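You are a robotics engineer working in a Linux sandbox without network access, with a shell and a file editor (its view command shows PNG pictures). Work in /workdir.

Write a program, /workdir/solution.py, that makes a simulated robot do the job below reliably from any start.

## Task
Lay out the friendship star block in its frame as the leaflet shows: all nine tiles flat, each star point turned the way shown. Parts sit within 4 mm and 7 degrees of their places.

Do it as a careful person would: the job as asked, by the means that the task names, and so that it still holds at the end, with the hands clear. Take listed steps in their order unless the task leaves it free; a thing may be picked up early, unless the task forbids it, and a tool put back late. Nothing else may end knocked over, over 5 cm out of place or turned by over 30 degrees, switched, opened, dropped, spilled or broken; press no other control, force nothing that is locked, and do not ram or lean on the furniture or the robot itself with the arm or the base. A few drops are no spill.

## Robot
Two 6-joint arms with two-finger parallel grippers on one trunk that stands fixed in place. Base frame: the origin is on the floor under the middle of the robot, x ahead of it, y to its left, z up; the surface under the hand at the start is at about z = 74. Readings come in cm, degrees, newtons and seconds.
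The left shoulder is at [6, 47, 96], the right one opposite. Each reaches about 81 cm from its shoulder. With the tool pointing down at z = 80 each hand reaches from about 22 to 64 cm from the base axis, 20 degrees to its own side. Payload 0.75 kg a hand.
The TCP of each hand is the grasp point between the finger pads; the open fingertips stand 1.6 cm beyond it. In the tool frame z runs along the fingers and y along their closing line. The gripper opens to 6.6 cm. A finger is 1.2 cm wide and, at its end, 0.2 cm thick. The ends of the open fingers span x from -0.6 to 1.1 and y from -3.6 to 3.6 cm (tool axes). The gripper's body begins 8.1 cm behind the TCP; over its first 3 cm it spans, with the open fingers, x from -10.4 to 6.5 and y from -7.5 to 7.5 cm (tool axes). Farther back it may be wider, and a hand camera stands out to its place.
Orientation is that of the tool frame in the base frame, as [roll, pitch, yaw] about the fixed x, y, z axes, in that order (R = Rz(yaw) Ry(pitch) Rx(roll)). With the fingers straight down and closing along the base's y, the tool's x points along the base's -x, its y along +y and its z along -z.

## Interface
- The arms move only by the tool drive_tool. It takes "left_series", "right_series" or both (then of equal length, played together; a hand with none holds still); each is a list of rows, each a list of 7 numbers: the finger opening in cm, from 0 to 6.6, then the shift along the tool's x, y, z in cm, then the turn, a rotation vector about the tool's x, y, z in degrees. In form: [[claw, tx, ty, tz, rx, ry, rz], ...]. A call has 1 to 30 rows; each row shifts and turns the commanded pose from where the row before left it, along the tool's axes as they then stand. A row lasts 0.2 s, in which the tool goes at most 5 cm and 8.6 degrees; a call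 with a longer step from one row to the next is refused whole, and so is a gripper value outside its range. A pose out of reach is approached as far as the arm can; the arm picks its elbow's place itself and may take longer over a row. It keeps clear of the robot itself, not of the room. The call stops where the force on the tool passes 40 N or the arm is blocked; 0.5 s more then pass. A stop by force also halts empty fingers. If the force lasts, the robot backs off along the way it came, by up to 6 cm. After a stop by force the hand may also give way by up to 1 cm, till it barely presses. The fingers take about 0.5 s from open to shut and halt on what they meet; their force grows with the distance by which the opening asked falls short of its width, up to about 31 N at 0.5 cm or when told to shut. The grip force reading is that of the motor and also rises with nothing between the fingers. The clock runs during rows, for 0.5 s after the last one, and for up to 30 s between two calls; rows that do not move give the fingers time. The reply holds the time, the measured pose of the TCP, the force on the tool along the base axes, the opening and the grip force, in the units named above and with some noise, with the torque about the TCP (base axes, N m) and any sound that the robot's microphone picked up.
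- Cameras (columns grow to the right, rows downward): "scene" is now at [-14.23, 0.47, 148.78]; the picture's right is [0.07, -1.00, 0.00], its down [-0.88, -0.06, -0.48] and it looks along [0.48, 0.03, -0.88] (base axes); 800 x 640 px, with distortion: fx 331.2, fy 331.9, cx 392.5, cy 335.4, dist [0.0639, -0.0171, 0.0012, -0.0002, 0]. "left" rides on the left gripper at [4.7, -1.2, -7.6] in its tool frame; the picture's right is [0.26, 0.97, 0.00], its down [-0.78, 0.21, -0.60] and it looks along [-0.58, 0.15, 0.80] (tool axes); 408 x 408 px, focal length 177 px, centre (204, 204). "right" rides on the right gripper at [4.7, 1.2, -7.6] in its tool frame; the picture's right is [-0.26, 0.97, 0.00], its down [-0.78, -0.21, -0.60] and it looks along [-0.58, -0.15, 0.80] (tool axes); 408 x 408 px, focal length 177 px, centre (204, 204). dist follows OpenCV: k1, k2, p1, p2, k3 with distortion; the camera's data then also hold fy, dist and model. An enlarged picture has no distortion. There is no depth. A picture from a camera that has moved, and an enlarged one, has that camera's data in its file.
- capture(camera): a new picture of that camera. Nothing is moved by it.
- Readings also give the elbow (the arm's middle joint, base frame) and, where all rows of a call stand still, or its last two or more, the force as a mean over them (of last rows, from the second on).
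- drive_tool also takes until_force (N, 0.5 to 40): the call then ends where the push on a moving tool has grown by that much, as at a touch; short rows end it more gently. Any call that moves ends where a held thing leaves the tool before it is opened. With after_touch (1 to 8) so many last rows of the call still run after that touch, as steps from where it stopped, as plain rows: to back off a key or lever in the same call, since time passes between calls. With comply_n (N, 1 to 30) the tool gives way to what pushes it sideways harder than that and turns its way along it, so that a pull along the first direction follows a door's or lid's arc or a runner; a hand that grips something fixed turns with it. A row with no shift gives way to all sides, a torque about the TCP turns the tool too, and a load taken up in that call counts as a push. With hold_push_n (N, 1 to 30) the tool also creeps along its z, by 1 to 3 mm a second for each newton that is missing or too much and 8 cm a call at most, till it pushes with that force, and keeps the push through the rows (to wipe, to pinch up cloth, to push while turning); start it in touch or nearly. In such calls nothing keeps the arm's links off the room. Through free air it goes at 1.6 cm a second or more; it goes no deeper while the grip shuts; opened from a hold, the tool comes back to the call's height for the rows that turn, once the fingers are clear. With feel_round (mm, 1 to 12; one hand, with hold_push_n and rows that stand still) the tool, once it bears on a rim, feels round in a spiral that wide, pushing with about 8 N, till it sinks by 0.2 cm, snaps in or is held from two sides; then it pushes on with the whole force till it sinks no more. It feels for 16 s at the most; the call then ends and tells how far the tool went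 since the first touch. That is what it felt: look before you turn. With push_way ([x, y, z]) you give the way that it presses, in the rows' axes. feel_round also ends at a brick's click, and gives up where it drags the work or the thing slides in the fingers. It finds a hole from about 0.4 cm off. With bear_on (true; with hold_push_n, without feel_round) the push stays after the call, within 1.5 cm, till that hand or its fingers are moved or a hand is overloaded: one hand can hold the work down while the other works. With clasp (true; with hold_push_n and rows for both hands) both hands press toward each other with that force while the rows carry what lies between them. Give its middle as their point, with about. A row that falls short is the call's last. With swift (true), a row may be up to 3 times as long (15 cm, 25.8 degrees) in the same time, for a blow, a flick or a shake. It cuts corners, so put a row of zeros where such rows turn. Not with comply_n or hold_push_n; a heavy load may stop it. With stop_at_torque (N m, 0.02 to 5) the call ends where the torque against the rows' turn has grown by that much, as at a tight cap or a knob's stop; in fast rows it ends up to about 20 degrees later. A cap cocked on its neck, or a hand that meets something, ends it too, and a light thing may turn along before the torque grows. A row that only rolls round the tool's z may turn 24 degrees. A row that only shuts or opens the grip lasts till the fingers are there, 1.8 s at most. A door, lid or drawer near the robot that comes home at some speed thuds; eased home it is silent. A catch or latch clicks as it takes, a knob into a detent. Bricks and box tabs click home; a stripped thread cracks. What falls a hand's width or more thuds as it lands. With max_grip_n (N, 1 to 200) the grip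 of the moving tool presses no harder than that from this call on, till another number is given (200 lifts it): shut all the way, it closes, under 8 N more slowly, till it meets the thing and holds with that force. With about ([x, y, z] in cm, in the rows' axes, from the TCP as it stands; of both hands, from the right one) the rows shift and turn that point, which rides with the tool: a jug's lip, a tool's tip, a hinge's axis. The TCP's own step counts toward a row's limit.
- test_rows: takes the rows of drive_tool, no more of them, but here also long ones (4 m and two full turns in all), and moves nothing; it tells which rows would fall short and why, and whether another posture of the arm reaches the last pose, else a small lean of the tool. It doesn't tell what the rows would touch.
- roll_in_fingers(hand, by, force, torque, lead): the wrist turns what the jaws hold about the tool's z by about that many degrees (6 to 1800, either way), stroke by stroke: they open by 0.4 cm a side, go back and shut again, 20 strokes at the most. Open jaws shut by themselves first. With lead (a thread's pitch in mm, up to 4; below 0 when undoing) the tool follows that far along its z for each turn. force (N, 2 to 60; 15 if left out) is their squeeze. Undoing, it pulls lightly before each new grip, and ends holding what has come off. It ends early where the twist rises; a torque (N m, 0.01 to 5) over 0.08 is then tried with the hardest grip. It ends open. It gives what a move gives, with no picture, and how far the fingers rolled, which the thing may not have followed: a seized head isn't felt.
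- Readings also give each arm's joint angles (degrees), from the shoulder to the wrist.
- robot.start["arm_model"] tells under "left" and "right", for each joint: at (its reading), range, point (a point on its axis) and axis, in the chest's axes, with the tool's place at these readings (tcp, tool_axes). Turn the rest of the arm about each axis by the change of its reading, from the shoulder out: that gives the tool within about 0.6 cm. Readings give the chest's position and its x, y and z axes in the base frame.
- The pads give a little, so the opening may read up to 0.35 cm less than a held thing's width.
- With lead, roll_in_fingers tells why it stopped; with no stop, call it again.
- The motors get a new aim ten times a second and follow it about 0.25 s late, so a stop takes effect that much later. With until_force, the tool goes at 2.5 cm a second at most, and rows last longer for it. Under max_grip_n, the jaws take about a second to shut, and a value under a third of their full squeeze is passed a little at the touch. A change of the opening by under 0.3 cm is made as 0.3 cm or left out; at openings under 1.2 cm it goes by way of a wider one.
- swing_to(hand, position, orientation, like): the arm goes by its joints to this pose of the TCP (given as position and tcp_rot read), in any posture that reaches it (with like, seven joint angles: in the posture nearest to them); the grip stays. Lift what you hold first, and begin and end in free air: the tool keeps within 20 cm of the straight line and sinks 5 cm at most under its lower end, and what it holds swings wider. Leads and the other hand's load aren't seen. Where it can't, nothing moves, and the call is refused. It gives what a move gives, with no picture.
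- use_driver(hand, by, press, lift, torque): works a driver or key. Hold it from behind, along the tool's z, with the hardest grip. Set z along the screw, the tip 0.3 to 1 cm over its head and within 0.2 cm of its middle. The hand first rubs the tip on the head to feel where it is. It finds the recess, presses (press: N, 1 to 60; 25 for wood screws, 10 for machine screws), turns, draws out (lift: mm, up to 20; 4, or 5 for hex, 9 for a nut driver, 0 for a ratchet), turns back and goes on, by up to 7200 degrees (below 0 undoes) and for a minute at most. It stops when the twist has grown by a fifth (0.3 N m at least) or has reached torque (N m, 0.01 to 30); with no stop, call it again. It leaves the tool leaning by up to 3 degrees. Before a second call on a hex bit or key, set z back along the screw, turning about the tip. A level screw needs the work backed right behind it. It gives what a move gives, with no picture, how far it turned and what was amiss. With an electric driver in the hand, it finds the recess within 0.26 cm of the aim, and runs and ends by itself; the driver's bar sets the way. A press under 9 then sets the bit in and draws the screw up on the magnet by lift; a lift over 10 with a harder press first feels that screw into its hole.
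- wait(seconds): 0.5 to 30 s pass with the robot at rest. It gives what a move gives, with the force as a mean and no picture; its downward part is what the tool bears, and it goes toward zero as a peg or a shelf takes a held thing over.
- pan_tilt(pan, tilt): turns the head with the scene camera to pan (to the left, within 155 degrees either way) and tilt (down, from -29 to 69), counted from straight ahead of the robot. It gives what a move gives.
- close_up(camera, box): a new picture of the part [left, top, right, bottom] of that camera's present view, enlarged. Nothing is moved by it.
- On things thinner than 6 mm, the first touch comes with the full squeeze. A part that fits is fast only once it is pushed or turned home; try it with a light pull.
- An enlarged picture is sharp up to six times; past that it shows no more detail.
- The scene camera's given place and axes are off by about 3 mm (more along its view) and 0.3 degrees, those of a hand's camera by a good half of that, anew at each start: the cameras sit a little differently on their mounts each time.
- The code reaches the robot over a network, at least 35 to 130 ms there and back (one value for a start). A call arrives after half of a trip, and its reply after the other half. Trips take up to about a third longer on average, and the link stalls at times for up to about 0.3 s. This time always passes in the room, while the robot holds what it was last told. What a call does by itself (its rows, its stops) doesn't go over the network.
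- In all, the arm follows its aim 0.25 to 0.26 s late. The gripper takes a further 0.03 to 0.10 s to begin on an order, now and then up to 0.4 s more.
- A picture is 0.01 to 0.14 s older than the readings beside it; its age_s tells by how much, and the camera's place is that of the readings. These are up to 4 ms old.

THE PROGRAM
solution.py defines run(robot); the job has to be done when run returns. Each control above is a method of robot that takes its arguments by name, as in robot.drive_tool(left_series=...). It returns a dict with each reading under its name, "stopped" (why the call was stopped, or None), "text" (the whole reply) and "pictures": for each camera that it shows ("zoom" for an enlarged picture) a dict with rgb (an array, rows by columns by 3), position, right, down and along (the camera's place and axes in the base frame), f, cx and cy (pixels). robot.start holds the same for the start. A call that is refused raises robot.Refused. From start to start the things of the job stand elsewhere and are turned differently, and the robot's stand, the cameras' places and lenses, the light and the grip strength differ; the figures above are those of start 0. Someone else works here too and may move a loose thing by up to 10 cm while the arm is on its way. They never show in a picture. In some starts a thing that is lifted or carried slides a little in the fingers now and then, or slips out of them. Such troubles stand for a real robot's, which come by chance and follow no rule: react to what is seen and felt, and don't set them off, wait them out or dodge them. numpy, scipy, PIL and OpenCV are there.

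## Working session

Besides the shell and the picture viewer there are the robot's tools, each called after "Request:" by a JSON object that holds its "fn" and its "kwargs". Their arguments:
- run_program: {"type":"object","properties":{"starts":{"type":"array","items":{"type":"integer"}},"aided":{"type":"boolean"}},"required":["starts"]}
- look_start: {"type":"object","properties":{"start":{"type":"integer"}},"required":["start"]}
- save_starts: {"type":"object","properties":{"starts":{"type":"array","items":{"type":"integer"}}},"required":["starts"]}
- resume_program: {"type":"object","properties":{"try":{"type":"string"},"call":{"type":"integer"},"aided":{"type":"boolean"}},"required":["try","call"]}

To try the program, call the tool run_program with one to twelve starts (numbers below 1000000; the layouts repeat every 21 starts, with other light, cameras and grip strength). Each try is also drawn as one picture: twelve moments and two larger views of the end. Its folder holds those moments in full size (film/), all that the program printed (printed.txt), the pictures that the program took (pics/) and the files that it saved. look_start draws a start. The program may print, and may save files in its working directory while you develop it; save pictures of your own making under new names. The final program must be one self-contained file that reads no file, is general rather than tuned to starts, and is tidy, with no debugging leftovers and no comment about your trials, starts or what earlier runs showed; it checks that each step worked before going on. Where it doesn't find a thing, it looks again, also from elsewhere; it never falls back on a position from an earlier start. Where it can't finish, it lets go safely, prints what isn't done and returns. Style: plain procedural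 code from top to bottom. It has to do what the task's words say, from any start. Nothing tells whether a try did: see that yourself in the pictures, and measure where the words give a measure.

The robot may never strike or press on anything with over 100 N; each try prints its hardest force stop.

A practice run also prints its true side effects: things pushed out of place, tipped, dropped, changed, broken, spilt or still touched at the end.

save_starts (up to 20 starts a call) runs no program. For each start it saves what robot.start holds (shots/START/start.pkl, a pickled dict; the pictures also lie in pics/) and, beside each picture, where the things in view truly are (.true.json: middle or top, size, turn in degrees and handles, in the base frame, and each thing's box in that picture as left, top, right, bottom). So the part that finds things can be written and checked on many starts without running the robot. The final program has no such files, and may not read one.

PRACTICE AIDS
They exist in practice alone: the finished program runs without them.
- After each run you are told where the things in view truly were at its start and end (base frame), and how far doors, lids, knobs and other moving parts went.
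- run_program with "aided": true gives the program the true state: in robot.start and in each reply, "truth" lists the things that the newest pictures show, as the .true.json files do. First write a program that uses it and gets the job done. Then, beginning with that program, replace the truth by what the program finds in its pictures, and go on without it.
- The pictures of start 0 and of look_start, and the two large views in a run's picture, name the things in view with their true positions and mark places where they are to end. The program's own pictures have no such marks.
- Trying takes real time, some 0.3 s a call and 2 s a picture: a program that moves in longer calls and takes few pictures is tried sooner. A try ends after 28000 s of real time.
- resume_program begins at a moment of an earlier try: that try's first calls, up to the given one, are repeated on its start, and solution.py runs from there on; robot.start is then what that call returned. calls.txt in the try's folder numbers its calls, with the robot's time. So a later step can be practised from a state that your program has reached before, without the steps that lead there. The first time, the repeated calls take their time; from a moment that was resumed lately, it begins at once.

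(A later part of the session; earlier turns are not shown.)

```bash
cd /workdir && cat dev/p1_arm.py
```

```text
"""Lay out the friendship star block in its frame. Units are cm and degrees, in the robot's base frame."""
import cv2
import numpy as np
from scipy.linalg import block_diag
from scipy.ndimage import gaussian_filter1d, map_coordinates, maximum_filter1d
from scipy.sparse.csgraph import dijkstra
from scipy.spatial.distance import pdist

TABLE = 74.0                    # height of the table top
LEAFLET = 69                    # the leaflet shows behind this x
KINDS = 'centre', 'point', 'corner'
TILE, THICK = 5.08, 1.6         # side and thickness of a tile
FLOOR = 0.8                     # height of the frame's floor over the table
OUTER, INNER = 10.6, 7.78       # half the frame's outer and inner side
RIM = 1.6                       # height of the frame's rim over the table
CHAMFER = .27                   # width of the rim's bevels
ROUND = .25                     # radius of a tile's rounded edges
TIP = 1.6                       # the fingertips stand this far beyond the TCP
OPEN = 6.6
JOINTS = [0, 1, 3, 4, 5, 6]     # the readings that belong to real joints
SAG = np.array([0, -1.2, -.5, 0, .05, -.1])         # a joint's command less its reading, from the arm's weight ...
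DRAG = np.array([.28, .78, .5, .2, .15, .35])       # ... and from friction, along its motion
BIAS = np.array([.45, .6, .6, 2.5, 2.5, 2.5])       # how far a joint's reading may be from the truth
ROLLS = 0, -4, 4, -8, 8, -12, 12                    # the biases of the wrist's roll that a first look tries
FADE = 8                        # the higher, the longer a learnt bias of the joints is kept
TRUST = dict(rim=.4, shaded=.15, lit=1, dark=1)     # the weight of an edge point, by kind of edge
PACKED = INNER - TILE / 2       # how far from the frame's middle a tile lies that touches the rim
REACH = 58                      # how far from its shoulder an arm works with the fingers straight down
CARRY = TABLE + 5.6             # height of a carried tile's top
DEPTH = .66                     # how far the fingertips go down the sides of a tile that is to be laid
FIRM = 1.1                      # ... and of one that is only moved
FINGERS = np.array([[x, y, 0] for x in (-.7, .7) for y in (-3.7, -3, 3, 3.7)])      # where open fingers need room
# Grips as cost, lean of the tool, setback from the middle, skew and cant, each reaching farther than the last.
STYLES = [(0, 0, 0, 0, 0), (.6, 10, 0, 0, 0), (1.2, 20, .5, 0, 0), (1.8, 30, .8, 0, 0), (2.4, 36, 1, 4, 0),
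          (3, 42, 1.2, 8, 0), (4, 44, 1.3, 12, 4), (5, 46, 1.5, 13, 7)]
YAWS = range(-45, 45, 5)        # how a tile may be turned, and how a stray one may lean
LEANS = [[x, y, 0] for x in range(-30, 31, 10) for y in range(-30, 31, 10) if np.hypot(x, y) < 33]
HEAD_ANGLES = [(0, 48), (-8, 44), (8, 52), (0, 40)]
LOOK_FROM = np.array([[0, 0, 0], [-2, 1.5, 2], [-2, -2, 4], [0, 0, 1.5]])           # shifts for a second look
STEPS, TROUBLES = 90, 12        # the program gives up after so many steps, or so many failed ones
UP = np.array([0, 0, 1.])
TRIALS = np.vstack([np.zeros(12), np.random.default_rng(0).normal(size=(5000, 12))])   # steps that a fit tries


class Trouble(Exception):
    """A step did not work: let go, look at the table again and plan anew."""


# ---------------------------------------------------------------- geometry

def turn(vector):
    return cv2.Rodrigues(np.radians(np.array(vector, float)))[0]


def turn_vector(R):
    return np.degrees(cv2.Rodrigues(R)[0].ravel())


def spin(yaw):
    return turn([0, 0, yaw])


def yaw_of(R):
    return np.degrees(np.arctan2(R[1, 0] - R[0, 1], R[0, 0] + R[1, 1]))


def wrap(angle, period=360):
    return (angle + period / 2) % period - period / 2


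def norm(v):
    return np.linalg.norm(v, axis=-1)


def tilt_of(R):
    return np.degrees(np.arccos(min(R[2, 2], 1)))


def at_height(p, z):
    return np.array([p[0], p[1], z])


def compose(a, b):
    """A pose is a position and a rotation matrix. This gives b, told in a's axes, in the base frame."""
    return a[0] + a[1] @ b[0], a[1] @ b[1]


def local(pose, points):
    return (points - pose[0]) @ pose[1]


def relative(a, b):
    return local(a, b[0]), a[1].T @ b[1]


def from_middle(pose, points):
    """How far points are from the middle of a square thing, along the farther of its two axes."""
    return abs(local(pose, points))[..., :2].max(-1)


# ---------------------------------------------------------------- the arms

def make_arm(start, hand):
    """The arm's model and state.

    q are the read joints, cmd the commanded ones, bias is true less read, and proven is the bias after the last step
    that worked."""
    model = start['arm_model'][hand]
    chest, axes = np.array(start['chest position']), np.array(start['chest axes']).T
    joint_axes = np.array(model['axis'], float)[JOINTS] @ axes.T
    points = np.array(model['point'])[JOINTS] @ axes.T + chest
    arm = dict(hand=hand, side=1 if hand == 'left' else -1, at=np.array(model['at'])[JOINTS], points=points,
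               axes=joint_axes / norm(joint_axes)[:, None], shoulder=points[0, :2], tcp=axes @ model['tcp'] + chest,
               tool=turn(turn_vector(axes @ np.array(model['tool_axes']).T @ turn([90, 0, 0]))) @ turn([-90, 0, 0]),
               bias=np.zeros(6), proven=np.zeros(6), cov=np.diag(BIAS) ** 2,
               cmd=None, trim=0, opening=OPEN, held=None)
    note(arm, start)
    arm.update(seen_at=arm['q'], calibrated=calibrate(arm, start['pictures'][hand]))
    return arm


def forward(arm, q):
    """Position, orientation and Jacobian (per degree) of the TCP."""
    R, t, axes, points = np.eye(3), np.zeros(3), [], []
    for axis, point, angle in zip(arm['axes'], arm['points'], q - arm['at']):
        axes.append(R @ axis)
        points.append(R @ point + t)
        R = R @ turn(axis * angle)
        t = points[-1] - R @ point
    p = R @ arm['tcp'] + t
    return p, R @ arm['tool'], np.vstack([np.radians(np.cross(axes, p - points)).T, np.transpose(axes)])


def inverse(arm, p, R, q):
    """The joints near q that give the TCP this pose, or come nearest to it."""
    for _ in range(40):
        p0, R0, J = forward(arm, q)
        error = np.r_[p - p0, turn_vector(R @ R0.T)]
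        step = np.linalg.solve(J.T @ J + (1e-5 + .005 * norm(error)) * np.eye(6), J.T @ error)
        q = q + step / max(1, abs(step).max() / 15)
        if abs(step).max() < 1e-3:
            break
    return q


def note(arm, reply):
    """Take over the readings; the position is read more finely than the joints, so it refines them."""
    q = np.array(reply[arm['hand'] + '_joint angles'])[JOINTS]
    p, _, J = forward(arm, q)
    J = J[:3]
    arm['q'] = q + np.linalg.solve(J.T @ J + .03 * np.eye(6), J.T @ (reply[arm['hand'] + '_position'] - p))
    arm['width'] = reply[arm['hand'] + '_grip_width']


def tool(arm):
    """Where the fingertips' middle truly is, and the tool's orientation."""
    p, R, _ = forward(arm, arm['q'] + arm['bias'])
    return p + TIP * R[:, 2], R


def bearing(arm, p):
    return np.degrees(np.arctan2(p[1] - arm['shoulder'][1], p[0] - arm['shoulder'][0]))


def reach(arm, p):
    return norm(np.asarray(p)[..., :2] - arm['shoulder'])


def down(yaw):
    """The tool pointing down; at yaw 0 it closes along y and its camera looks ahead."""
    return spin(yaw) @ np.diag([-1., 1, -1])


def joints_for(arm, tip, R):
    """Joint readings, elbow up and wrist unflipped, at which the fingertips are truly at this pose."""
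    heading = bearing(arm, tip)
    roll = wrap(heading - yaw_of(R @ down(0)))
    seed = np.array([-arm['side'] * heading, 40, 50, 0, 70, -arm['side'] * roll])
    return inverse(arm, tip - TIP * R[:, 2], R, seed) - arm['bias']


def drive(robot, arm, commands, opening):
    """Send joint commands as rows. After a stop the command is unknown, so it is set anew above the place."""
    rows, last = [], arm['cmd']
    p, R, _ = forward(arm, last)
    for command in commands:
        p1, R1, _ = forward(arm, command)
        parts = int(max(norm(p1 - p) / 4.5, norm(turn_vector(R.T @ R1)) / 8)) + 1
        for k in range(1, parts + 1):
            p1, R1, _ = forward(arm, last + (command - last) * k / parts)
            rows.append([float(v) for v in (opening, *R.T @ (p1 - p), *turn_vector(R.T @ R1))])
            p, R = p1, R1
        last = command
    arm['cmd'], arm['opening'] = last, opening
    for k in range(0, len(rows), 30):
        reply = robot.drive_tool(**{arm['hand'] + '_series': rows[k:k + 30]})
        note(arm, reply)
        if reply['stopped']:
            opening = opening if arm['held'] is not None else min(arm['width'] + 1, OPEN)
            lift = tool(arm)[1].T @ UP * 1.5
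            rows = [[float(opening), 0, 0, 0, 0, 0, 0]] * 3 + [[float(opening), *lift.tolist(), 0, 0, 0]] * 4
            note(arm, robot.drive_tool(**{arm['hand'] + '_series': rows}))
            arm['cmd'] = arm['q'] + SAG
            swing(robot, arm, *tool(arm))
            raise Trouble('a move was stopped: %s' % reply['stopped'])


def swing(robot, arm, tip, R):
    """Go through free air by the joints; this also makes the commanded pose known."""
    q = joints_for(arm, tip, R)
    p, R, _ = forward(arm, q)
    angles = np.degrees([np.arctan2(R[2, 1], R[2, 2]), -np.arcsin(R[2, 0]), np.arctan2(R[1, 0], R[0, 0])])
    note(arm, robot.swing_to(hand=arm['hand'], position=p.tolist(), orientation=angles.tolist(),
                             like=np.insert(q, 2, 0).tolist()))
    arm['cmd'] = q


def move(robot, arm, poses, step=4, opening=None):
    """Take the fingertips along straight lines through the poses, leading each joint by its sag and friction."""
    def load(tip):
        return np.array([1, .2 + reach(arm, tip) / 60, 1, 1, 1, 1])

    q, tip0, commands = arm['q'], tool(arm)[0], []
    lead = np.clip(((arm['cmd'] - q) / load(tip0) - SAG) / DRAG, -1, 1)
    for tip, R in poses:
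        tip = tip + arm['trim'] * UP
        q0, q1 = q, joints_for(arm, tip, R)
        parts = int(max(norm(tip - tip0) / step, abs(q1[5] - q0[5] - q1[0] + q0[0]) / 7)) + 1
        for k in np.arange(1, parts + 1) / parts:
            guess = q0 + (q1 - q0) * k + arm['bias']
            Rk = forward(arm, guess)[1]
            qk = inverse(arm, tip0 + (tip - tip0) * k - TIP * Rk[:, 2], Rk, guess) - arm['bias']
            lead = np.clip(lead + (qk - q) / .15, -1, 1)
            commands.append(qk + load(tip0 + (tip - tip0) * k) * (SAG + DRAG * lead))
            q = qk
        tip0 = tip
    q0 = arm['q']  # DEV
    drive(robot, arm, commands, arm['opening'] if opening is None else opening)
    LOG.append(('move', arm['hand'], q0, q, lead, arm['cmd'], arm['q'], step))  # DEV


def sink(robot, arm, by):
    """Go a little farther down, with all joints led as they are."""
    arm['trim'] -= by
    drive(robot, arm, [arm['cmd'] - by * np.linalg.inv(forward(arm, arm['q'])[2])[:, 2]], arm['opening'])


def grip(robot, arm, opening):
    drive(robot, arm, [arm['cmd']] * 3, opening)


def park(robot, arm):
    """Put the hand beside the table, out of the scene camera's and the other arm's way, and set its command anew."""
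    tip, R = tool(arm)
    home = np.array([30, 55 * arm['side'], TABLE + 24])
    if arm['cmd'] is not None:
        if norm(tip - home) < 5:
            return
        inward = arm['shoulder'] + (tip[:2] - arm['shoulder']) * min(1, 52 / reach(arm, tip))
        move(robot, arm, [(at_height(inward, max(tip[2], TABLE + 12)), R), (home, down(0))], opening=OPEN)
    swing(robot, arm, home, down(0))
```

```bash
cd /workdir && cat dev/p3_job.py
```

```text
# ---------------------------------------------------------------- finding things

def aim_head(robot, attempt):
    """Turn the head to the next of its angles and give the scene camera's view."""
    pan, tilt = HEAD_ANGLES[attempt % len(HEAD_ANGLES)]
    robot.pan_tilt(pan=pan, tilt=tilt)
    return make_view(robot.capture(camera='scene')['pictures']['scene'])


def read_leaflet(robot, job):
    """Which way the leaflet turns the star's points."""
    for attempt in range(len(HEAD_ANGLES)):
        job['scene'] = aim_head(robot, attempt)
        twist = star_twist(zoom(robot, job, [[72, 32, TABLE], [72, -42, TABLE], [90, 0, TABLE + 24]]))
        if twist:
            return twist
    raise Trouble('the star on the leaflet is not seen')


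def find_frame(view, middle, extent, yaws):
    """The frame's pose in a scene view, or None. Its known size also corrects the view's camera."""
    for _, (p, R) in find_squares(view, 'wood', at_height(middle, TABLE + 1), extent, OUTER, yaws):
        pose, x, _, shares = fit(view, 'rim', lambda eye: rim_edges(eye)[:4], (at_height(p, TABLE), R),
                                 [.4, .4, .01, .01, .01, 1.5])
        if shares.mean() > .5:
            camera = view['camera'](x)
            view['camera'] = lambda x: camera
            return pose


def sighted(tile, z):
    """Where a tile's top is on the scene camera's line of sight, if it lies at this height."""
    ray = tile['pose'][0] - tile['eye']
    return tile['eye'] + ray * (z - tile['eye'][2]) / ray[2]


def make_tile(view, frame, pose, score):
    """A tile from a scene view: kind, pose, and whether it rests on the table, on the frame's floor or askew."""
    (p, R), camera = pose, view['camera'](np.zeros(6))
    light = np.median(sample(view['lit'][0], project(view, camera, square(1.5, 0) @ R.T + p)))
    tile = dict(name_tile(view, pose), rest='askew', eye=camera[0], score=score, light=light)
    on_table, on_floor = sighted(tile, TABLE + THICK), sighted(tile, TABLE + FLOOR + THICK)
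    level = spin(yaw_of(tile['pose'][1]))
    if tilt_of(R) < 5 and from_middle(frame, on_table) > OUTER + 2:
        tile.update(rest='table', pose=(on_table, level))
    elif tilt_of(R) < 3.3 and from_middle(frame, on_floor) < PACKED + .25:
        tile.update(rest='floor', pose=(on_floor, level))
    tile['dbg'] = score, np.ones(4), tilt_of(R), turn_vector(R @ spin(-yaw_of(R))), p[2]  # DEV
    return tile


def find_tiles(view, frame, middle, extent):
    """The tiles in a scene view, without the faint squares that are printed on the leaflet."""
    tiles, eye = [], view['camera'](np.zeros(6))[0]
    for score, pose in find_squares(view, 'lit', middle, extent, TILE / 2 - .1, YAWS, 11):
        if score > (.55 if pose[0][0] < LEAFLET else .85):
            pose, _, _, shares = fit(view, 'lit', top_edges, pose, [.25, .25, .01, 7, 7, 3], .02 * (pose[0] - eye))
            if shares.mean() > .6:
                tiles.append(make_tile(view, frame, pose, score))
    return tiles


def full_set(tiles):
    """Whether these are one centre, four star points and four corners."""
    return [[t['kind'] for t in tiles].count(kind) for kind in KINDS] == [1, 4, 4]


def same(tile, other):
    """Whether a tile just seen is another one, lying as it did."""
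    p, R = other['pose']
    return (tile['kind'] == other['kind'] and norm(sighted(tile, p[2]) - p) < .9
            and abs(wrap(yaw_of(R.T @ tile['pose'][1]), 90)) < 9)


def find_stray(robot, job, place, known):
    """Look closely round a place for the tile that the known ones lack, and give it in a list if it is there.

    It may lean steeply, or lie on the others."""
    def new(tiles):
        return sorted((t for t in tiles if full_set(known + [t]) and not any(same(t, other) for other in known)),
                      key=lambda t: -t['score'])

    view = zoom(robot, job, square(13, 0).reshape(-1, 3) + place)
    eye, rough, fitted = view['camera'](np.zeros(6))[0], [], []
    for lean in LEANS:
        squares = find_squares(view, 'lit', at_height(place, TABLE + 3), (7, 7), TILE / 2 - .1, YAWS, 3, turn(lean))
        rough += [dict(name_tile(view, pose), eye=eye, score=score) for score, pose in squares]
    for tile in new(rough)[:10]:
        slide = .01 * (tile['pose'][0] - eye)
        pose, _, _, shares = fit(view, 'shaded', tile_edges, tile['pose'], [.2, .2, .01, 4, 4, 3], slide)
        fitted.append(make_tile(view, job['frame'], pose, (tile['score'] + shares.sum() / max(len(shares), 5)) / 2))
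    print('stray', place, [(t['kind'], '%.2f' % t['score'], t['pose'][0]) for t in new(fitted)[:2]])  # DEV
    return [t for t in new(fitted) if t['score'] > .66][:1]


def settle(job, tile):
    """Slide a tile along its line of sight till it rests on what lies under it."""
    underside = np.mgrid[-2:3, -2:3, -1:0].reshape(3, -1).T * [1.1, 1.1, THICK] @ tile['pose'][1].T
    for z in TABLE + THICK + np.arange(0, 3, .05):
        points = underside + sighted(tile, z)
        if (points[:, 2] > ground(job, points, tile, -.3) - .05).all():
            break
    if tile['rest'] == 'askew' or z > tile['pose'][0][2] + .5:
        tile.update(rest='askew', pose=(sighted(tile, z), tile['pose'][1]))
    print('settled', tile['kind'], tile['rest'], tile['pose'][0], turn_vector(tile['pose'][1] @ spin(-yaw_of(tile['pose'][1]))), '%.1f' % wrap(yaw_of(tile['pose'][1]), 90), 'score %.2f' % tile['score'])  # DEV


def survey(robot, job):
    """Find the frame and the tiles with the scene camera, from other head angles too if any is missing.

    Where the tile last carried has come to lie on others and hides them, those are taken as they lay before."""
    for attempt in range(len(HEAD_ANGLES)):
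        if attempt:
            job['scene'] = aim_head(robot, attempt)
        wide = zoom(robot, job, [[x, y, TABLE] for x in (22, 80) for y in (-60, 60)])
        rough = find_frame(wide, (50, 0), (24, 36), job['yaw'] + np.arange(-45, 45, 3))
        if rough is None:
            continue
        near = zoom(robot, job, square(17, 0).reshape(-1, 3) + rough[0])
        frame = find_frame(near, rough[0], (1, 1), [yaw_of(rough[1])])
        if frame is None:
            continue
        outside = find_tiles(wide, frame, np.array([50, 0, TABLE + THICK]), (28, 58))
        inside = find_tiles(near, frame, frame[0] + (FLOOR + THICK) * UP, (13, 13))
        light = max([t['light'] for t in outside + inside], default=0)
        inside = [t for t in inside if t['light'] > .72 * light and from_middle(frame, t['pose'][0]) < OUTER + 2]
        outside = [t for t in outside if from_middle(frame, t['pose'][0]) > OUTER
                   and all(norm(sighted(u, t['pose'][0][2]) - t['pose'][0]) > 3 for u in inside)]
        tiles, known = sorted(inside + outside, key=lambda t: -t['score'])[:9], job['untouched']
        job.update(frame=frame, yaw=yaw_of(frame[1]), tiles=tiles)
        dev_survey(robot, job)  # DEV
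        if full_set(tiles) and pdist([t['pose'][0][:2] for t in tiles]).min() > TILE - .3:
            for tile in [t for t in tiles if t['rest'] == 'askew']:
                tile.update(*find_stray(robot, job, tile['pose'][0], [t for t in tiles if t is not tile]))
                settle(job, tile)
            return
        if attempt and known:
            changed = [t for t in tiles if not any(same(t, other) for other in known)]
            hidden = sorted(known, key=lambda other: max([t['score'] for t in tiles if same(t, other)], default=0))
            strays = [t for other in changed[:2] + hidden[:2] for t in find_stray(robot, job, other['pose'][0], known)]
            if strays:
                job['tiles'] = known + [max(strays, key=lambda t: t['score'])]
                return settle(job, job['tiles'][-1])
    raise Trouble('the frame and nine tiles are not all seen')


def look(robot, arm):
    picture = robot.capture(camera=arm['hand'])['pictures'][arm['hand']]
    LOG.append(('look', dict(arm), picture))  # DEV
    return hand_view(arm, picture)


def match(view, thing, ways, roll):
    """Fit a thing in a hand camera's view, from a start with the wrist's bias changed by this roll.

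    Returns a score, whether the thing is there, its pose, the change of the bias and the bias's covariance."""
    change = roll * np.eye(6)[5]
    rolled = dict(view, camera=lambda x: view['camera'](x + change), seen=view['seen'].copy())
    if thing['kind'] == 'frame':
        for tile in thing['tiles']:
            hide_tile(rolled, rolled['camera'](np.zeros(6)), tile['pose'], 2.9)
        pose, x, cov, shares = fit(rolled, 'rim', rim_edges, thing['pose'], [.8, .8, .01, .01, .01, 1.2])
        there = ways(shares[0::2].max(), shares[1::2].max()) > .65
    else:
        spread = [.9, .9, .4, 5, 5, 4] if thing['rest'] == 'askew' else [.9, .9, .01, .01, .01, 1.5]
        pose, x, cov, shares = fit(rolled, 'shaded', tile_edges, thing['pose'], spread, steep=.03)
        shares = shares[:4]
        there = shares.mean() > .61 and np.sort(shares)[1] > .52 and norm(pose[0] - thing['pose'][0]) < 2.5
    print('   see', thing['kind'], roll, there, shares, pose[0] - thing['pose'][0], '%.1f' % yaw_of(pose[1] @ thing['pose'][1].T), 'change', x + change)  # DEV
    surprise = abs(roll) / 2 + x @ np.linalg.solve(view['cov'], x) + 2 * norm(pose[0] - thing['pose'][0]) ** 2
    return there + shares.mean() - surprise / 60, there, pose, x + change, cov


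def see(arm, view, thing, ways=min):
    """Correct a thing's pose, and the arm's bias with it, from a hand camera's view. Tells whether it was there.

    The frame has to show edges that run both ways, or with ways=max at least one way."""
    LOG.append(('see', dict(thing)))  # DEV
    rolls = ROLLS if arm['cov'][5, 5] > (BIAS[5] / 1.5) ** 2 else [0]
    _, there, pose, change, cov = max((match(view, thing, ways, roll) for roll in rolls), key=lambda m: m[0])
    if there:
        thing['pose'], arm['bias'], arm['cov'] = pose, arm['bias'] + change, cov
    print('   bias', there, arm['bias'], np.sqrt(np.diag(arm['cov'])))  # DEV
    return there


def see_held(arm, view):
    """Correct the pose of the tile in the fingers, where it may have slid, and mask it in the view."""
    camera = arm['mount'][0] - TIP * UP, arm['mount'][1]
    pose, _, _, shares = fit(dict(view, camera=lambda x: camera), 'shaded', tile_edges, arm['held'],
                             [.3, .05, .2, .3, 1, .3])
    print('   held', shares, pose[0], pose[0] - arm['held'][0], turn_vector(pose[1] @ arm['held'][1].T), arm['width'])  # DEV
    there = np.sort(shares)[-3:].mean() > .75
    if there:
        arm['held'] = pose
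    hide_tile(view, camera, arm['held'], 2.55)
    return there


def frame_of(job):
    return dict(kind='frame', pose=job['frame'], tiles=job['tiles'])


# ---------------------------------------------------------------- choosing grips and places

def ground(job, points, without=None, margin=.3):
    """The height of whatever lies under each point."""
    away = from_middle(job['frame'], points)
    z = TABLE + np.select([away < INNER - margin, away < OUTER + margin], [FLOOR, RIM])
    for tile in job['tiles']:
        if tile is not without:
            p, R = tile['pose']
            top = p[2] - (points - p)[:, :2] @ R[:2, 2] / R[2, 2]
            over = from_middle(tile['pose'], np.c_[points[:, :2], top]) < TILE / 2 + margin
            z = np.where(over, np.maximum(z, top), z)
    return z


def reachable(arm, pose, slack=0):
    """Whether the fingertips reach a pose with the joints well within their limits, or so many degrees nearer."""
    q = joints_for(arm, *pose)
    p, R, _ = forward(arm, q + arm['bias'])
    return bool(norm(p + TIP * R[:, 2] - pose[0]) < .05 and max(q[1] - 69, 16 - q[4], abs(q[5]) - 165) < slack)


def grips(arm, job, thing, handles, depth, styles):
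    """Possible grips as (cost, pose of the fingertips on the thing), the best first.

    A handle is a pose on the thing's top across whose y the fingers can close."""
    found = []
    for handle in handles:
        place = compose(thing['pose'], handle)
        under = ground(job, FINGERS @ place[1].T + place[0], thing)
        room = ((FINGERS @ place[1].T + place[0])[:, 2] - under).min() - .1
        off = wrap(bearing(arm, place[0]) - yaw_of(place[1]))
        for cost, lean, back, skew, cant in styles:
            deep = min(room, 1.25 if lean else depth)
            if deep < .35 or lean and abs(off) > 60 or back and thing['kind'] != 'frame' and handle[0].any():
                continue
            R = spin(np.clip(off, -skew, skew)) @ turn([cant * np.sign(off), 0, 0]) @ turn([0, -lean, 0]) @ down(0)
            rise = np.sin(np.radians(lean)) + 3.4 * np.sin(np.radians(cant))
            pose = compose(handle, (np.array([.25 - back, 0, rise - deep]), R))
            if reachable(arm, compose(thing['pose'], pose)):
                cramped = 10 * max(depth - room, 0) + .3 * (room < 1)
                found.append((cost + cramped + abs(off) / 200 + norm(handle[0][:2]) / 4, pose))
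                break
    return sorted(found, key=lambda option: option[0])


def tile_handles():
    return [(spin(90 * k) @ [x, 0, 0], spin(90 * k)) for k in range(4) for x in (0, -1.2, 1.2)]


def rim_handles():
    return [(spin(90 * k) @ [x, (OUTER + INNER) / 2, RIM], spin(90 * k + flip))
            for k in range(4) for x in (-6, -3, 0, 3, 6) for flip in (0, 180)]


def gap_to_frames(frames, points):
    """The distance of each point from the nearest of these frames."""
    return np.min([norm(np.maximum(abs(local(f, points))[..., :2] - OUTER, 0)) for f in frames], 0)


def free_spot(job, tile, arms, frames):
    """The nearest roomy place on the table that these arms reach from straight above, or None."""
    spots = np.mgrid[27:62, -56:57, 0:1].reshape(3, -1).T + (TABLE + THICK) * UP
    room = gap_to_frames(frames, spots) - 4.6
    for other in job['tiles']:
        if other is not tile:
            room = np.minimum(room, norm((spots - other['pose'][0])[:, :2]) - 7.8)
    for arm in arms:
        room = np.where((reach(arm, spots) < REACH - 1.5) & (reach(arm, spots) > 28), room, -1)
    cost = np.where(room > 0, norm(spots - tile['pose'][0]) - 8 * np.minimum(room, 2.5), np.inf)
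    return spots[cost.argmin()] if room.max() > 0 else None


def route(job, arm, goal):
    """Poses on a short way to a goal that takes the held tile round the other tiles rather than over them."""
    points = np.mgrid[29:64:3, -48:49:3].reshape(2, -1).T
    points = np.vstack([tool(arm)[0][:2], goal[0][:2], points[reach(arm, points) < REACH - 2]])
    ways = points - points[:, None]
    cost = norm(ways) + 3
    for tile in job['untouched']:
        offset = tile['pose'][0][:2] - points[:, None]
        along = np.clip((offset * ways).sum(-1) / (norm(ways) ** 2 + 1e-9), 0, 1)
        cost += 4 * np.maximum(6.5 - norm(offset - along[..., None] * ways), 0) ** 2
    onward = dijkstra(cost, indices=1, return_predecessors=True)[1]
    poses, k = [], onward[0]
< truncated lines 291-403 >
...'held'] = p * [1, 0, 1], turn(np.degrees(np.cross(across, [0, np.sign(across[1]), 0]))) @ R
    carry(robot, arm, [(at_height(tile['pose'][0], CARRY), compose(tool(arm), arm['held'])[1])], 1.5)


def holding(arm, pose):
    """The pose of the fingertips that gives the held tile this pose."""
    return compose(pose, relative(arm['held'], (np.zeros(3), np.eye(3))))


def carry(robot, arm, poses, step=3):
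    """Take the held tile through these poses, and check that it is still held."""
    move(robot, arm, [holding(arm, pose) for pose in poses], step)
    if abs(arm['width'] - TILE) > .45:
        raise Trouble('the tile has left the fingers')


def release(robot, arm, opening):
    """Open the fingers and lift the hand straight up."""
    grip(robot, arm, opening)
    arm['held'] = None
    tip, R = tool(arm)
    move(robot, arm, [(at_height(tip, max(tip[2], CARRY) + 1), R)], 1.5)


def set_down(robot, job, arm, spot):
    """Put the held tile flat on a spot, turned no more than the arm needs."""
    tip, R = tool(arm)
    now = compose((tip, R), arm['held'])
    yaw = yaw_of(now[1]) + bearing(arm, spot) - bearing(arm, tip)
    for extra in sorted(range(-180, 180, 15), key=abs):
        pose = spot, spin(yaw + extra)
        if reachable(arm, holding(arm, pose)) and reachable(arm, holding(arm, raised(pose, 3))):
            break
    else:
        raise Trouble('the free spot is out of reach')
    carry(robot, arm, [(at_height(now[0], CARRY), now[1])] + route(job, arm, (at_height(spot, CARRY), pose[1])))
    carry(robot, arm, [raised(pose, -.1)], .8)
    release(robot, arm, OPEN)


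def shift_tile(robot, job, wanted, frames, spot=None):
    """Move a tile to a spot, or else to a free one clear of these frames. If it is hemmed in, move a neighbour."""
    for tile in sorted(job['tiles'], key=lambda t: norm(t['pose'][0] - wanted['pose'][0])):
        p, R = tile['pose']
        covered = ground(job, square(2.2, 0).reshape(-1, 3) @ R.T + p, tile, 0).max() > p[2] + 1
        if tile is not wanted and (covered or norm(p - wanted['pose'][0]) > 9):
            continue
        preferred = job['arm'] if spot is None and reach(job['arm'], p) < REACH else None
        for arm in sorted(job['arms'], key=lambda a: reach(a, p) - 8 * (a is preferred)):
            options = grips(arm, job, tile, tile_handles(), FIRM, STYLES)
            goal = spot if tile is wanted and spot is not None else free_spot(job, tile, [arm], frames)
            if options and goal is not None:
                print('shift', arm['hand'], tile['kind'], tile['pose'][0], 'to', goal, 'cost %.1f' % options[0][0], tile is wanted)  # DEV
                pick(robot, job, arm, tile, options[0][1], .25)
                return set_down(robot, job, arm, goal)
    raise Trouble('a %s tile cannot be gripped' % wanted['kind'])


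def pull_frame(robot, job, arm, path):
    """Pinch the frame's rim and slide it along the path."""
    frame = frame_of(job)
    for _, hold in grips(arm, job, frame, rim_handles(), .68, STYLES[:-3]):
        if all(reachable(arm, compose(pose, hold)) for pose in path):
            break
    else:
        raise Trouble("the frame's rim cannot be gripped")
    print('pull', job['frame'][0], path[-1][0], hold[0])  # DEV
    stood, job['untouched'] = job['frame'][0] - job['shift'], []
    take(robot, job, arm, frame, hold, OUTER - INNER, .18)
    if job['home'] is None:
        job['home'] = stood
    move(robot, arm, [compose(path[-1], relative(frame['pose'], tool(arm)))], .7)
    release(robot, arm, arm['width'] + 1.5)


def push(robot, job, arm, start, way, opening, upright):
    """Lower the fingertips, side by side, at a point, and move them along a way; both are in the frame's axes."""
    frame = frame_of(job)
    outward = spin(bearing(arm, frame['pose'][0] + frame['pose'][1] @ start) - job['yaw'])
    for lean in range(0, 30, 4):
        R = turn(outward @ [0, -lean, 0]) @ down(np.degrees(np.arctan2(way[1], way[0])))
        tip = start + UP * np.sin(np.radians(lean)) * (1 + opening / 3)
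        if all(reachable(arm, compose(frame['pose'], (p, R))) for p in (tip, tip + way)):
            break
    else:
        raise Trouble('the place to push at is out of reach')
    lower(robot, arm, approach(robot, job, arm, frame, (tip, R), 6, opening), .5, upright)
    move(robot, arm, [compose(frame['pose'], (tip + way, R))], .4)
    print('   pushed', local(frame['pose'], tool(arm)[0]) - tip - way)  # DEV
    tip = local(frame['pose'], tool(arm)[0]) - .8 * way / norm(way)
    move(robot, arm, [compose(frame['pose'], (tip + up * UP, R)) for up in (.3, 6)], 1)


def push_frame_back(robot, job, arm):
    """Push the frame at the middle of one side toward where it stood."""
    way = local(job['frame'], job['home'] + job['shift'])
    axis = 1 if abs(way[1]) > 2 else 0
    ahead = np.eye(3)[axis] * np.sign(way[axis])
    job['untouched'] = []
    print('push back', way, axis)  # DEV
    push(robot, job, arm, .6 * UP - ahead * (OUTER + 1.8), ahead * (min(abs(way[axis]), 11) + 2.3), OPEN, .3)


def nudge_for(job, tile, slot):
    """Where and how to push a tile that lies beside its slot or rides on the rim, or None if it lies otherwise."""
    p, R = relative(job['frame'], tile['pose'])
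    if tile['rest'] == 'floor' and belongs(job['frame'], tile, slot, 4):
        way = slot['at'] - p
        axis = abs(way[:2]).argmax()
        ahead = np.eye(3)[axis] * np.sign(way[axis])
        return at_height(p - ahead * (TILE / 2 + 1.7), RIM + .2), ahead * (abs(way[axis]) + 1.4)
    axis = np.argmax(-R[:2, 2] * np.sign(p[:2]) * (abs(p[:2]) > PACKED - .6))
    ahead = -np.eye(3)[axis] * np.sign(p[axis])
    if R[:, 2] @ ahead > .04 and PACKED - .6 < abs(p[axis]) < PACKED + 2.5 and abs(wrap(yaw_of(R), 90)) < 12:
        return at_height(p - ahead * (TILE / 2 + 1.7), RIM + .35), ahead * (abs(p[axis]) - PACKED + 2.1)


# ---------------------------------------------------------------- laying the block

def make_slots(arm, twist):
    """The nine places in the leaflet's order, far row first, each row from the arm's side on."""
    return [dict(index=np.array([i, j]), at=TILE * np.array([1 - i, (1 - j) * arm['side'], 0]),
                 kind=KINDS[(i != 1) + (j != 1)],
                 yaw=90 * round(np.arctan2((1 - j) * arm['side'], 1 - i) / np.pi * 2) + 135 * twist - 45)
            for i in range(3) for j in range(3)]


def belongs(frame, tile, slot, within):
    """Whether a tile is of a slot's kind, is turned as the slot asks and lies near it."""
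    p, R = relative(frame, tile['pose'])
    return (tile['kind'] == slot['kind'] and abs(p - slot['at'])[:2].max() < within
            and abs(wrap(yaw_of(R) - slot['yaw'], 360 if slot['kind'] == 'point' else 90)) < 12)


def choose_grip(arm, job, tile, slot):
    """A shallow grip from straight above and the tile's yaw in the frame, such that the wrist reaches both."""
    options = []
    for cost, hold in grips(arm, job, tile, tile_handles()[::3], DEPTH, STYLES[:1]):
        for yaw in [slot['yaw']] if slot['kind'] == 'point' else range(0, 360, 90):
            there = compose(compose(job['frame'], (slot['at'] + 3 * UP, spin(yaw))), hold)
            if reachable(arm, there):
                options.append((cost + abs(wrap(yaw_of(there[1] @ down(0)) - job['yaw'])) / 90, hold, yaw))
    return min(options, key=lambda option: option[0])[1:] if options else None


def lay(robot, job, arm, tile, slot, slots, hold, yaw):
    """Lay a tile: come down clear of its neighbours, slide it against them just over the rim, and let it in.

    Places here count toward the far side and toward the arm's side; heights are those over the frame's floor."""
    inward = np.array([1, arm['side']])
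    snug = PACKED - TILE * slot['index']
    aim = snug + np.array([-.35, .1, .35])[slot['index']]
    high, low = np.minimum(aim + .55 * (slot['index'] == 0), snug), np.full(2, -np.inf)
    closing, hemmed = abs(spin(yaw) @ hold[1])[:2, 1].argmax(), False
    for other in slots:
        apart = other['index'] - slot['index']
        if other['tile'] is not None and abs(apart).max() == 1:
            at = local(job['frame'], other['tile']['pose'][0])[:2] * inward
            high = np.where(apart == -1, np.minimum(high, at - TILE), high)
            low = np.where((apart == 1) & (apart[::-1] == 0), at + TILE, low)
            hemmed |= apart[1 - closing] == 0
    entry = np.maximum(high - .6, (high + low) / 2)
    frame = frame_of(job)

    def pose(at, height):
        return compose(frame['pose'], (np.r_[at * inward, FLOOR + THICK + height], spin(yaw)))

    def check(ways):
        view = look(robot, arm)
        return see_held(arm, view), see(arm, view, frame, ways)

    print('lay', slot['index'], tile['kind'], tile['pose'][0], 'entry', entry - snug, hemmed)  # DEV
    pick(robot, job, arm, tile, hold, .16)
    frame['tiles'] = job['untouched']
    dev_drop(robot, job, arm, slot, slots)  # DEV
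    seen = np.zeros(2, bool)
    for at, height in (np.minimum(entry, [0, .7 * entry[1]]), 5.5), (.6 * entry, 5.5), ([-4, 0], 7), ([0, 0], 7):
        carry(robot, arm, route(job, arm, pose(at, height)))
        seen |= check(min)
        if seen.all():
            break
    if not seen[1]:
        doubt(job, arm, frame)
    dev_ride(robot, job, arm, slot, pose, snug, entry)  # DEV
    for _ in range(3):
        depth = -arm['held'][0][2]
        clear = max(depth + .25, .92)
        carry(robot, arm, [pose(entry, 3.8)], 1.5)
        lower(robot, arm, holding(arm, pose(entry, clear + .1)), .35, .22)
        carry(robot, arm, [pose(aim, clear), pose(aim, depth + .12 if hemmed else max(depth - .7, 0))], .25)
        check(max)
        p = local(frame['pose'], compose(tool(arm), arm['held'])[0])
        off = p[:2] * inward - snug
        print('   slid', off, 'height %.2f depth %.2f' % (p[2] - FLOOR - THICK, depth), 'tilt', turn_vector(relative(pose(aim, 0), compose(tool(arm), arm['held']))[1]))  # DEV
        short, over = off < np.where(slot['index'] == 2, -.4, -.8), (off > .1) & (slot['index'] == 0)
        if not (short | over).any():
            return release(robot, arm, TILE + .6)
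        aim = aim + .25 * short - .25 * over
        carry(robot, arm, [pose(entry, clear + .3)], .5)
    raise Trouble('the tile does not slide into its place')


def next_step(robot, job):
    """Do the one thing that the table calls for. Returns True when nothing is left to do."""
    frame, tiles = job['frame'], job['tiles']
    if not any(t['rest'] == 'floor' for t in tiles) or job['arm'] is None:
        job['arm'] = min(job['arms'], key=lambda a: reach(a, frame[0]))
    arm = job['arm']
    slots = make_slots(arm, job['twist'])
    for slot in slots:
        slot['tile'] = next((t for t in tiles if t['rest'] == 'floor' and belongs(frame, t, slot, 1.6)), None)
    empty = [slot for slot in slots if slot['tile'] is None]
    loose = [t for t in tiles if all(t is not slot['tile'] for slot in slots)]
    job['laid'] = 9 - len(empty)
    if not empty:
        if job['home'] is None or norm(frame[0] - job['home'] - job['shift']) < 3:
            return True
        return push_frame_back(robot, job, arm)
    for tile in loose:
        nudge = nudge_for(job, tile, empty[0])
        if nudge and job['nudges'] < 3:
            job['nudges'] += 1
            print('nudge', *nudge)  # DEV
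            return push(robot, job, arm, *nudge, 2.5, .18)
    job['nudges'] = 0
    if not workable(arm, frame, 1.2):
        path, blocking = frame_path(job, arm)
        if blocking:
            return shift_tile(robot, job, blocking[0], path)
        return pull_frame(robot, job, arm, path)
    for tile in sorted(loose, key=lambda t: -t['pose'][0][2]):
        if tile['rest'] != 'table' or min(reach(a, tile['pose'][0]) for a in job['arms']) > REACH:
            return shift_tile(robot, job, tile, [frame])
    fitting = sorted((t for t in loose if t['kind'] == empty[0]['kind']), key=lambda t: reach(arm, t['pose'][0]))
    near = [t for t in fitting if reach(arm, t['pose'][0]) <= REACH]
    for tile in reversed(near):
        choice = choose_grip(arm, job, tile, empty[0])
        if choice:
            return lay(robot, job, arm, tile, empty[0], slots, *choice)
    if near:
        return shift_tile(robot, job, near[0], [frame])
    spot = free_spot(job, fitting[0], job['arms'], [frame])
    if spot is not None:
        return shift_tile(robot, job, fitting[0], [frame], spot)
    handover = np.array([28, -4 * arm['side'], TABLE]), np.eye(3)
    blocking = min(loose, key=lambda t: (t is fitting[0], norm(t['pose'][0] - handover[0])))
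    return shift_tile(robot, job, blocking, [frame, handover])


def let_go(robot, job, arm):
    """After a trouble: put a held tile on a free spot, or else open the fingers, and lift the hand."""
    if arm['held'] is not None and abs(arm['width'] - TILE) < .45:
        spot = free_spot(job, dict(pose=compose(tool(arm), arm['held'])), [arm], [job['frame']])
        set_down(robot, job, arm, arm['taken_at'] if spot is None else spot)
    elif tool(arm)[0][2] < CARRY or arm['held'] is not None:
        release(robot, arm, min(arm['width'] + 1, OPEN))


def run(robot):
    """Clear the view, survey the table and do one step, till a survey shows the job done.

    Of the job's state, arm is the arm that lays, home is where the frame stood before it was slid into reach, shift
    is how the hands see things less how the scene camera does, and untouched are the tiles that the last step left."""
    job = dict(arms=[make_arm(robot.start, hand) for hand in ('left', 'right')], arm=None, twist=None, home=None,
               yaw=0, shift=np.zeros(3), missed=np.zeros(3), untouched=[], laid=0, nudges=0)
    done, troubles = False, 0
    for _ in range(STEPS):
        try:
            for arm in job['arms']:
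                let_go(robot, job, arm)
                park(robot, arm)
            job['twist'] = job['twist'] or read_leaflet(robot, job)
            survey(robot, job)
            done = next_step(robot, job)
            for arm in job['arms']:
                arm['proven'] = arm['bias']
        except (Trouble, robot.Refused) as trouble:
            print('Trouble:', trouble)
            troubles += 1
            for arm in job['arms']:
                arm.update(bias=arm['proven'], cov=np.diag(BIAS) ** 2)
        if done or troubles > TROUBLES:
            break
    for arm in job['arms']:
        try:
            let_go(robot, job, arm)
            park(robot, arm)
        except (Trouble, robot.Refused) as trouble:
            print('The %s hand is not parked: %s' % (arm['hand'], trouble))
    if done:
        print('The block is laid: all nine tiles lie flat in the frame as the leaflet shows.')
    elif job['laid'] == 9:
        print('Not done: the block is laid, but the frame is not back where it stood.')
    else:
        print('Not done: %d of the nine tiles are not in their places.' % (9 - job['laid']))
    dev_end(robot, job)  # DEV
```

```bash
cd /workdir && grep -n "Trouble\|^lay\|^shift\|^survey\|^nudge\|^push\|^pull\|settled\|stray\|grip " runs/025_start3007/log.txt | cut -c1-220
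```

```text
4:survey [0. 0.] [56.01 -1.38] -2.9 9 
5:shift right corner [ 54.61 -21.22  75.6 ] to [ 45.  -33.   75.6] cost 0.1 True
38:Trouble: the corner is not where it was seen
39:survey [0. 0.] [56.01 -1.38] -2.9 9 
40:shift right corner [ 48.34 -20.24  75.6 ] to [ 45.  -33.   75.6] cost 0.1 True
51:   grip 4.98 [ 0.01 -0.12 -0.08]
53:survey [-0.06 -0.2 ] [55.95 -1.58] -2.9 9 
54:shift right point [ 37.88 -24.01  75.6 ] to [ 34.  -33.   75.6] cost 0.1 True
59:   grip 4.98 [0.14 0.07 0.02]
61:survey [-0.13 -0.27] [55.88 -1.65] -2.9 9 
62:pull [55.88 -1.65 74.  ] [ 43. -15.  74.] [-9.19 -2.75  0.92]
67:   grip 2.81 [ 0.07  0.15 -0.01]
68:survey [-0.45 -0.13] [ 43.24 -14.11] -1.5 9 
69:shift left centre [60.54 16.31 75.6 ] to [44.   6.  75.6] cost 1.1 True
82:   grip 5.0 [ 0.09 -0.02 -0.03]
84:survey [-0.31 -0.39] [ 43.38 -14.37] -1.5 9 
85:lay [0 0] corner [ 55.27 -31.1   75.6 ] entry [-0.6 -0.6] False
89:   grip 4.96 [ 0.21  0.08 -0.04]
94:Trouble: a move was stopped: stopped in row 1 (right hand): the held thing left the tool; the commanded pose is now the measured one
95:survey [-0.3  -0.19] [ 43.38 -14.18] -1.5 9 co f 4.88 -4.80 y0.4 t0.9
96:lay [0 1] point [ 60.16 -42.75  75.6 ] entry [-0.6  -1.04] True
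106:   grip 4.96 [-0.11  0.05 -0.08]
116:survey [-0.28 -0.16] [ 43.4  -14.16] -1.5 9 co f 4.85 -5.18 y0.5 t1.1 | po f 4.56 -0.03 y0.4 t0.7
117:lay [0 2] corner [ 44.7 -33.   75.6] entry [-0.6  -0.73] True
122:   grip 4.96 [-0.12 -0.07 -0.06]
132:survey [-0.38 -0.15] [ 43.3  -14.14] -1.6 9 co f 4.85 -5.20 y0.5 t1.4 | po f 4.57 -0.09 y0.6 t1.1 | co f 4.46 5.03 y0.4 t1.2
133:lay [1 0] point [ 33.94 -32.97  75.6 ] entry [-1.27 -0.6 ] False
138:   grip 4.96 [-0.08 -0.11 -0.03]
148:survey [-0.39 -0.19] [ 43.33 -14.19] -1.5 9 co f 5.22 -5.16 y-0.3 t1.5 | po f 5.09 0.02 y1.3 t1.0 | co f 4.49 5.12 y1.6 t1.3 | po f 0.01 -4.74 y0.2 t0.4
149:shift left centre [43.78  6.88 75.6 ] to [30.   4.  75.6] cost 0.2 True
159:   grip 5.0 [-0.2   0.07 -0.24]
161:survey [-0.42 -0.28] [ 43.29 -14.28] -1.5 9 co f 5.22 -5.16 y-0.3 t1.6 | po f 5.09 0.02 y1.3 t1.1 | co f 4.49 5.12 y1.6 t1.3 | po f 0.00 -4.74 y0.1 t0.3
162:lay [1 1] centre [29.84  4.59 75.6 ] entry [-1.35 -1.1 ] True
166:   grip 4.96 [ 0.02 -0.12 -0.11]
183:Trouble: a move was stopped: stopped in row 3 (right hand): the held thing left the tool; the commanded pose is now the measured one
184:survey [-0.62 -0.23] [ 43.09 -14.22] -1.5 9 co f 5.22 -5.17 y-0.4 t1.6 | po f 5.10 0.02 y1.3 t0.9 | co f 4.49 5.12 y1.6 t1.3 | po f 0.01 -4.77 y0.3 t0.6 | ce f -0.60 0.39 y2.1 t0.7
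185:shift left point [36.35 27.86 75.6 ] to [28.   5.  75.6] cost 0.2 True
195:   grip 4.98 [ 0.09 -0.03 -0.03]
197:survey [-0.56 -0.49] [ 43.15 -14.49] -1.5 9 co f 5.22 -5.17 y-0.3 t1.6 | po f 5.10 0.02 y1.3 t1.0 | co f 4.49 5.12 y1.6 t1.4 | po f 0.01 -4.77 y0.3 t0.6 | ce f -0.61 0.39 y2.0 t0.7
198:lay [1 2] point [27.72  5.13 75.6 ] entry [-1.35 -1.15] True
208:   grip 4.96 [-0.01 -0.17  0.05]
210:Trouble: a move was stopped: stopped in row 12 (right hand): the held thing left the tool; the commanded pose is now the measured one
211:survey [-0.54 -0.43] [ 43.17 -14.43] -1.5 9 co f 5.22 -5.17 y-0.4 t1.6 | po f 5.10 0.02 y1.3 t1.0 | co f 4.49 5.12 y1.6 t1.3 | po f 0.00 -4.77 y0.3 t0.6 | ce f -0.61 0.39 y2.0 t0.7
212:lay [1 2] point [33.5  -0.53 75.6 ] entry [-1.35 -1.15] True
224:   grip 4.96 [0.22 0.32 0.01]
235:survey [-0.58 -0.45] [ 43.13 -14.73] -1.4 9 co f 5.22 -5.15 y-0.4 t1.6 | po f 5.11 0.03 y0.8 t1.0 | co f 4.81 5.14 y0.7 t1.0 | po f 0.01 -5.21 y0.3 t0.9 | ce f -0.49 -0.11 y0.4 t1.1 | po f -0.36 5.21 y0.5 t0.3
236:shift left corner [48.1  15.26 75.6 ] to [31.   3.  75.6] cost 0.1 True
246:   grip 5.0 [ 0.12 -0.29 -0.08]
248:survey [-0.69 -0.51] [ 43.02 -14.77] -1.4 9 co f 5.22 -5.15 y-0.3 t1.6 | po f 5.10 0.03 y0.8 t1.1 | co f 4.81 5.14 y0.6 t0.8 | po f 0.01 -5.21 y0.3 t0.9 | ce f -0.48 -0.11 y0.3 t1.1 | po f -0.36 5.20 y0.5 t0.5
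249:lay [2 0] corner [30.79  3.38 75.6 ] entry [-1.24 -0.6 ] False
253:   grip 4.96 [-0.08  0.12  0.05]
255:Trouble: a move was stopped: stopped in row 8 (right hand): the held thing left the tool; the commanded pose is now the measured one
256:survey [-0.7  -0.38] [ 43.   -14.64] -1.4 9 co f 5.22 -5.15 y-0.3 t1.5 | po f 5.10 0.03 y0.8 t1.2 | co f 4.81 5.14 y0.7 t0.7 | po f 0.01 -5.21 y0.3 t0.9 | ce f -0.48 -0.11 y0.2 t1.0 | po f -0.36 5.20 y0.4 t0.5 | co a
257:stray [33.   -8.79 78.9 ] [('corner', '0.88', array([34.36, -9.04, 76.82])), ('corner', '0.85', array([34.47, -9.01, 76.69]))]
258:settled corner askew [34.09 -8.99 77.25] [-1.7  -2.08  0.  ] 23.6 score 0.88
259:shift right corner [34.09 -8.99 77.25] to [27.   1.  75.6] cost 0.1 True
269:   grip 4.98 [ 0.05 -0.15  0.05]
271:survey [-0.66 -0.39] [ 43.05 -14.65] -1.4 9 co f 5.23 -5.15 y-0.4 t1.6 | po f 5.10 0.03 y0.8 t1.0 | co f 4.81 5.14 y0.7 t0.8 | po f 0.01 -5.21 y0.3 t0.9 | ce f -0.48 -0.11 y0.2 t1.0 | po f -0.36 5.20 y0.5 t0.5
272:lay [2 0] corner [26.94  1.01 75.6 ] entry [-1.24 -0.6 ] False
284:   grip 4.96 [0.04 0.16 0.  ]
286:Trouble: a move was stopped: stopped in row 5 (right hand): the held thing left the tool; the commanded pose is now the measured one
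287:survey [-0.69 -0.43] [ 43.04 -14.71] -1.4 9 co f 5.22 -5.15 y-0.4 t1.5 | po f 5.10 0.03 y0.8 t1.1 | co f 4.81 5.14 y0.7 t0.8 | po f 0.01 -5.21 y0.3 t0.9 | ce f -0.48 -0.11 y0.3 t1.1 | po f -0.36 5.20 y0.5 t0.4 | co a
288:stray [29.32 -5.74 77.5 ] [('corner', '1.00', array([29.92, -5.76, 76.57])), ('corner', '0.93', array([29.45, -5.71, 77.53]))]
289:settled corner askew [30.03 -5.78 76.4 ] [ -0.27 -17.61  -0.  ] 24.6 score 1.00
290:shift right corner [30.03 -5.78 76.4 ] to [27.   1.  75.6] cost 0.2 True
301:   grip 4.96 [ 0.17  0.08 -0.07]
303:survey [-0.69 -0.4 ] [ 43.01 -14.68] -1.4 9 co f 5.22 -5.15 y-0.3 t1.5 | po f 5.10 0.03 y0.8 t1.2 | co f 4.81 5.14 y0.7 t0.8 | po f 0.01 -5.21 y0.4 t1.0 | ce f -0.49 -0.11 y0.2 t1.1 | po f -0.36 5.20 y0.5 t0.5
304:lay [2 0] corner [26.72  0.96 75.6 ] entry [-1.25 -0.6 ] False
314:   grip 4.96 [0.03 0.01 0.04]
324:survey [-0.69 -0.45] [ 43.02 -14.72] -1.4 9 co f 5.22 -5.14 y-0.3 t1.6 | po f 5.14 0.04 y0.9 t0.5 | co f 4.85 5.16 y1.5 t0.3 | po f 0.09 -5.17 y-0.2 t1.8 s0.90 1.00 | ce f -0.07 0.02 y2.7 t0.7 | po f -0.34 5.18 y1.1 
325:shift left point [57.35 27.78 75.6 ] to [30.   4.  75.6] cost 0.1 True
335:   grip 5.0 [0.12 0.02 0.05]
337:survey [-0.77 -0.54] [ 42.95 -14.82] -1.4 9 co f 5.23 -5.14 y-0.3 t1.6 | po f 5.14 0.05 y0.9 t0.4 | co f 4.85 5.17 y1.5 t0.2 | po f 0.09 -5.17 y-0.2 t1.6 s0.90 1.00 | ce f -0.07 0.03 y2.7 t0.6 | po f -0.34 5.19 y1.2 
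338:lay [2 1] point [29.63  4.2  75.6 ] entry [-1.1  -1.14] True
343:   grip 4.96 [0.12 0.16 0.04]
344:Trouble: a move was stopped: stopped in row 3 (right hand): the held thing left the tool; the commanded pose is now the measured one
345:survey [-0.81 -0.39] [ 42.91 -14.67] -1.4 9 co f 5.23 -5.14 y-0.3 t1.7 | po f 5.14 0.04 y0.9 t0.4 | co f 4.85 5.16 y1.5 t0.3 | po f 0.09 -5.17 y-0.2 t1.6 s0.90 1.00 | ce f -0.07 0.02 y2.7 t0.6 | po f -0.34 5.18 y1.1 
346:lay [2 1] point [29.46  4.37 75.6 ] entry [-1.1  -1.14] True
356:   grip 4.96 [-0.08 -0.14 -0.33]
366:survey [-0.87 -0.36] [ 42.86 -14.63] -1.4 9 co f 5.22 -5.15 y-0.3 t1.6 | po f 5.15 0.01 y1.1 t1.0 | co f 4.99 5.14 y2.0 t0.3 | po f 0.08 -5.18 y-0.3 t1.4 s0.89 1.00 | ce f 0.02 -0.02 y1.1 t1.0 s0.88 1.00 | po f -0.19
367:shift left corner [44.12 26.54 75.6 ] to [30.   4.  75.6] cost 0.2 True
378:   grip 4.98 [ 0.11 -0.06  0.02]
380:survey [-0.93 -0.42] [ 42.8 -14.7] -1.4 9 co f 5.22 -5.14 y-0.3 t1.6 | po f 5.15 0.01 y1.2 t0.7 | co f 4.99 5.14 y2.0 t0.3 | po f 0.09 -5.18 y-0.3 t1.5 s0.89 1.00 | ce f 0.02 -0.02 y1.2 t0.9 s0.88 1.00 | po f -0.19 5
381:lay [2 2] corner [29.86  4.03 75.6 ] entry [-0.95 -0.74] True
388:   grip 4.96 [0.08 0.12 0.02]
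398:survey [-0.93 -0.34] [ 42.8  -14.62] -1.4 9 co f 5.22 -5.14 y-0.3 t1.6 | po f 5.16 0.00 y0.9 t0.5 s0.92 1.00 | co f 5.11 5.11 y1.0 t1.0 | po f 0.08 -5.18 y-0.2 t1.3 s0.89 1.00 | ce f 0.05 -0.01 y0.8 t0.8 s0.86 1.00 |
399:push back [11.97 13.2   0.  ] 1
405:survey [-0.83 -0.13] [44.48 -3.99] -2.7 9 co f 5.20 -5.22 y-0.2 t1.5 | po f 5.16 -0.14 y0.0 t0.2 s0.89 1.00 | co f 5.12 4.96 y-0.0 t0.2 | po f 0.07 -5.23 y0.1 t1.5 s0.88 1.00 | ce f 0.02 -0.13 y0.2 t0.5 s0.84 1.00 | 
406:push back [10.58  2.98  0.  ] 1
411:survey [-0.83 -0.02] [45.46 -1.25] -3.6 9 co f 5.20 -5.23 y0.0 t1.5 | po f 5.16 -0.14 y0.1 t0.4 s0.92 1.00 | co f 5.13 4.95 y-0.0 t0.3 | po f 0.07 -5.23 y0.1 t1.4 s0.90 1.00 | ce f 0.02 -0.14 y0.0 t0.2 s0.86 1.00 | p
412:push back [9.71 0.47 0.  ] 0
418:survey [-0.87 -0.14] [54.3  -0.61] -1.4 9 co f 5.05 -5.23 y-0.2 t1.4 | po f 5.04 -0.13 y-0.1 t0.6 s0.88 1.00 | co f 4.95 4.97 y0.5 t0.9 | po f -0.08 -5.23 y-0.0 t1.5 s0.88 1.00 | ce f -0.07 -0.13 y0.1 t0.6 s0.80 1.00
```

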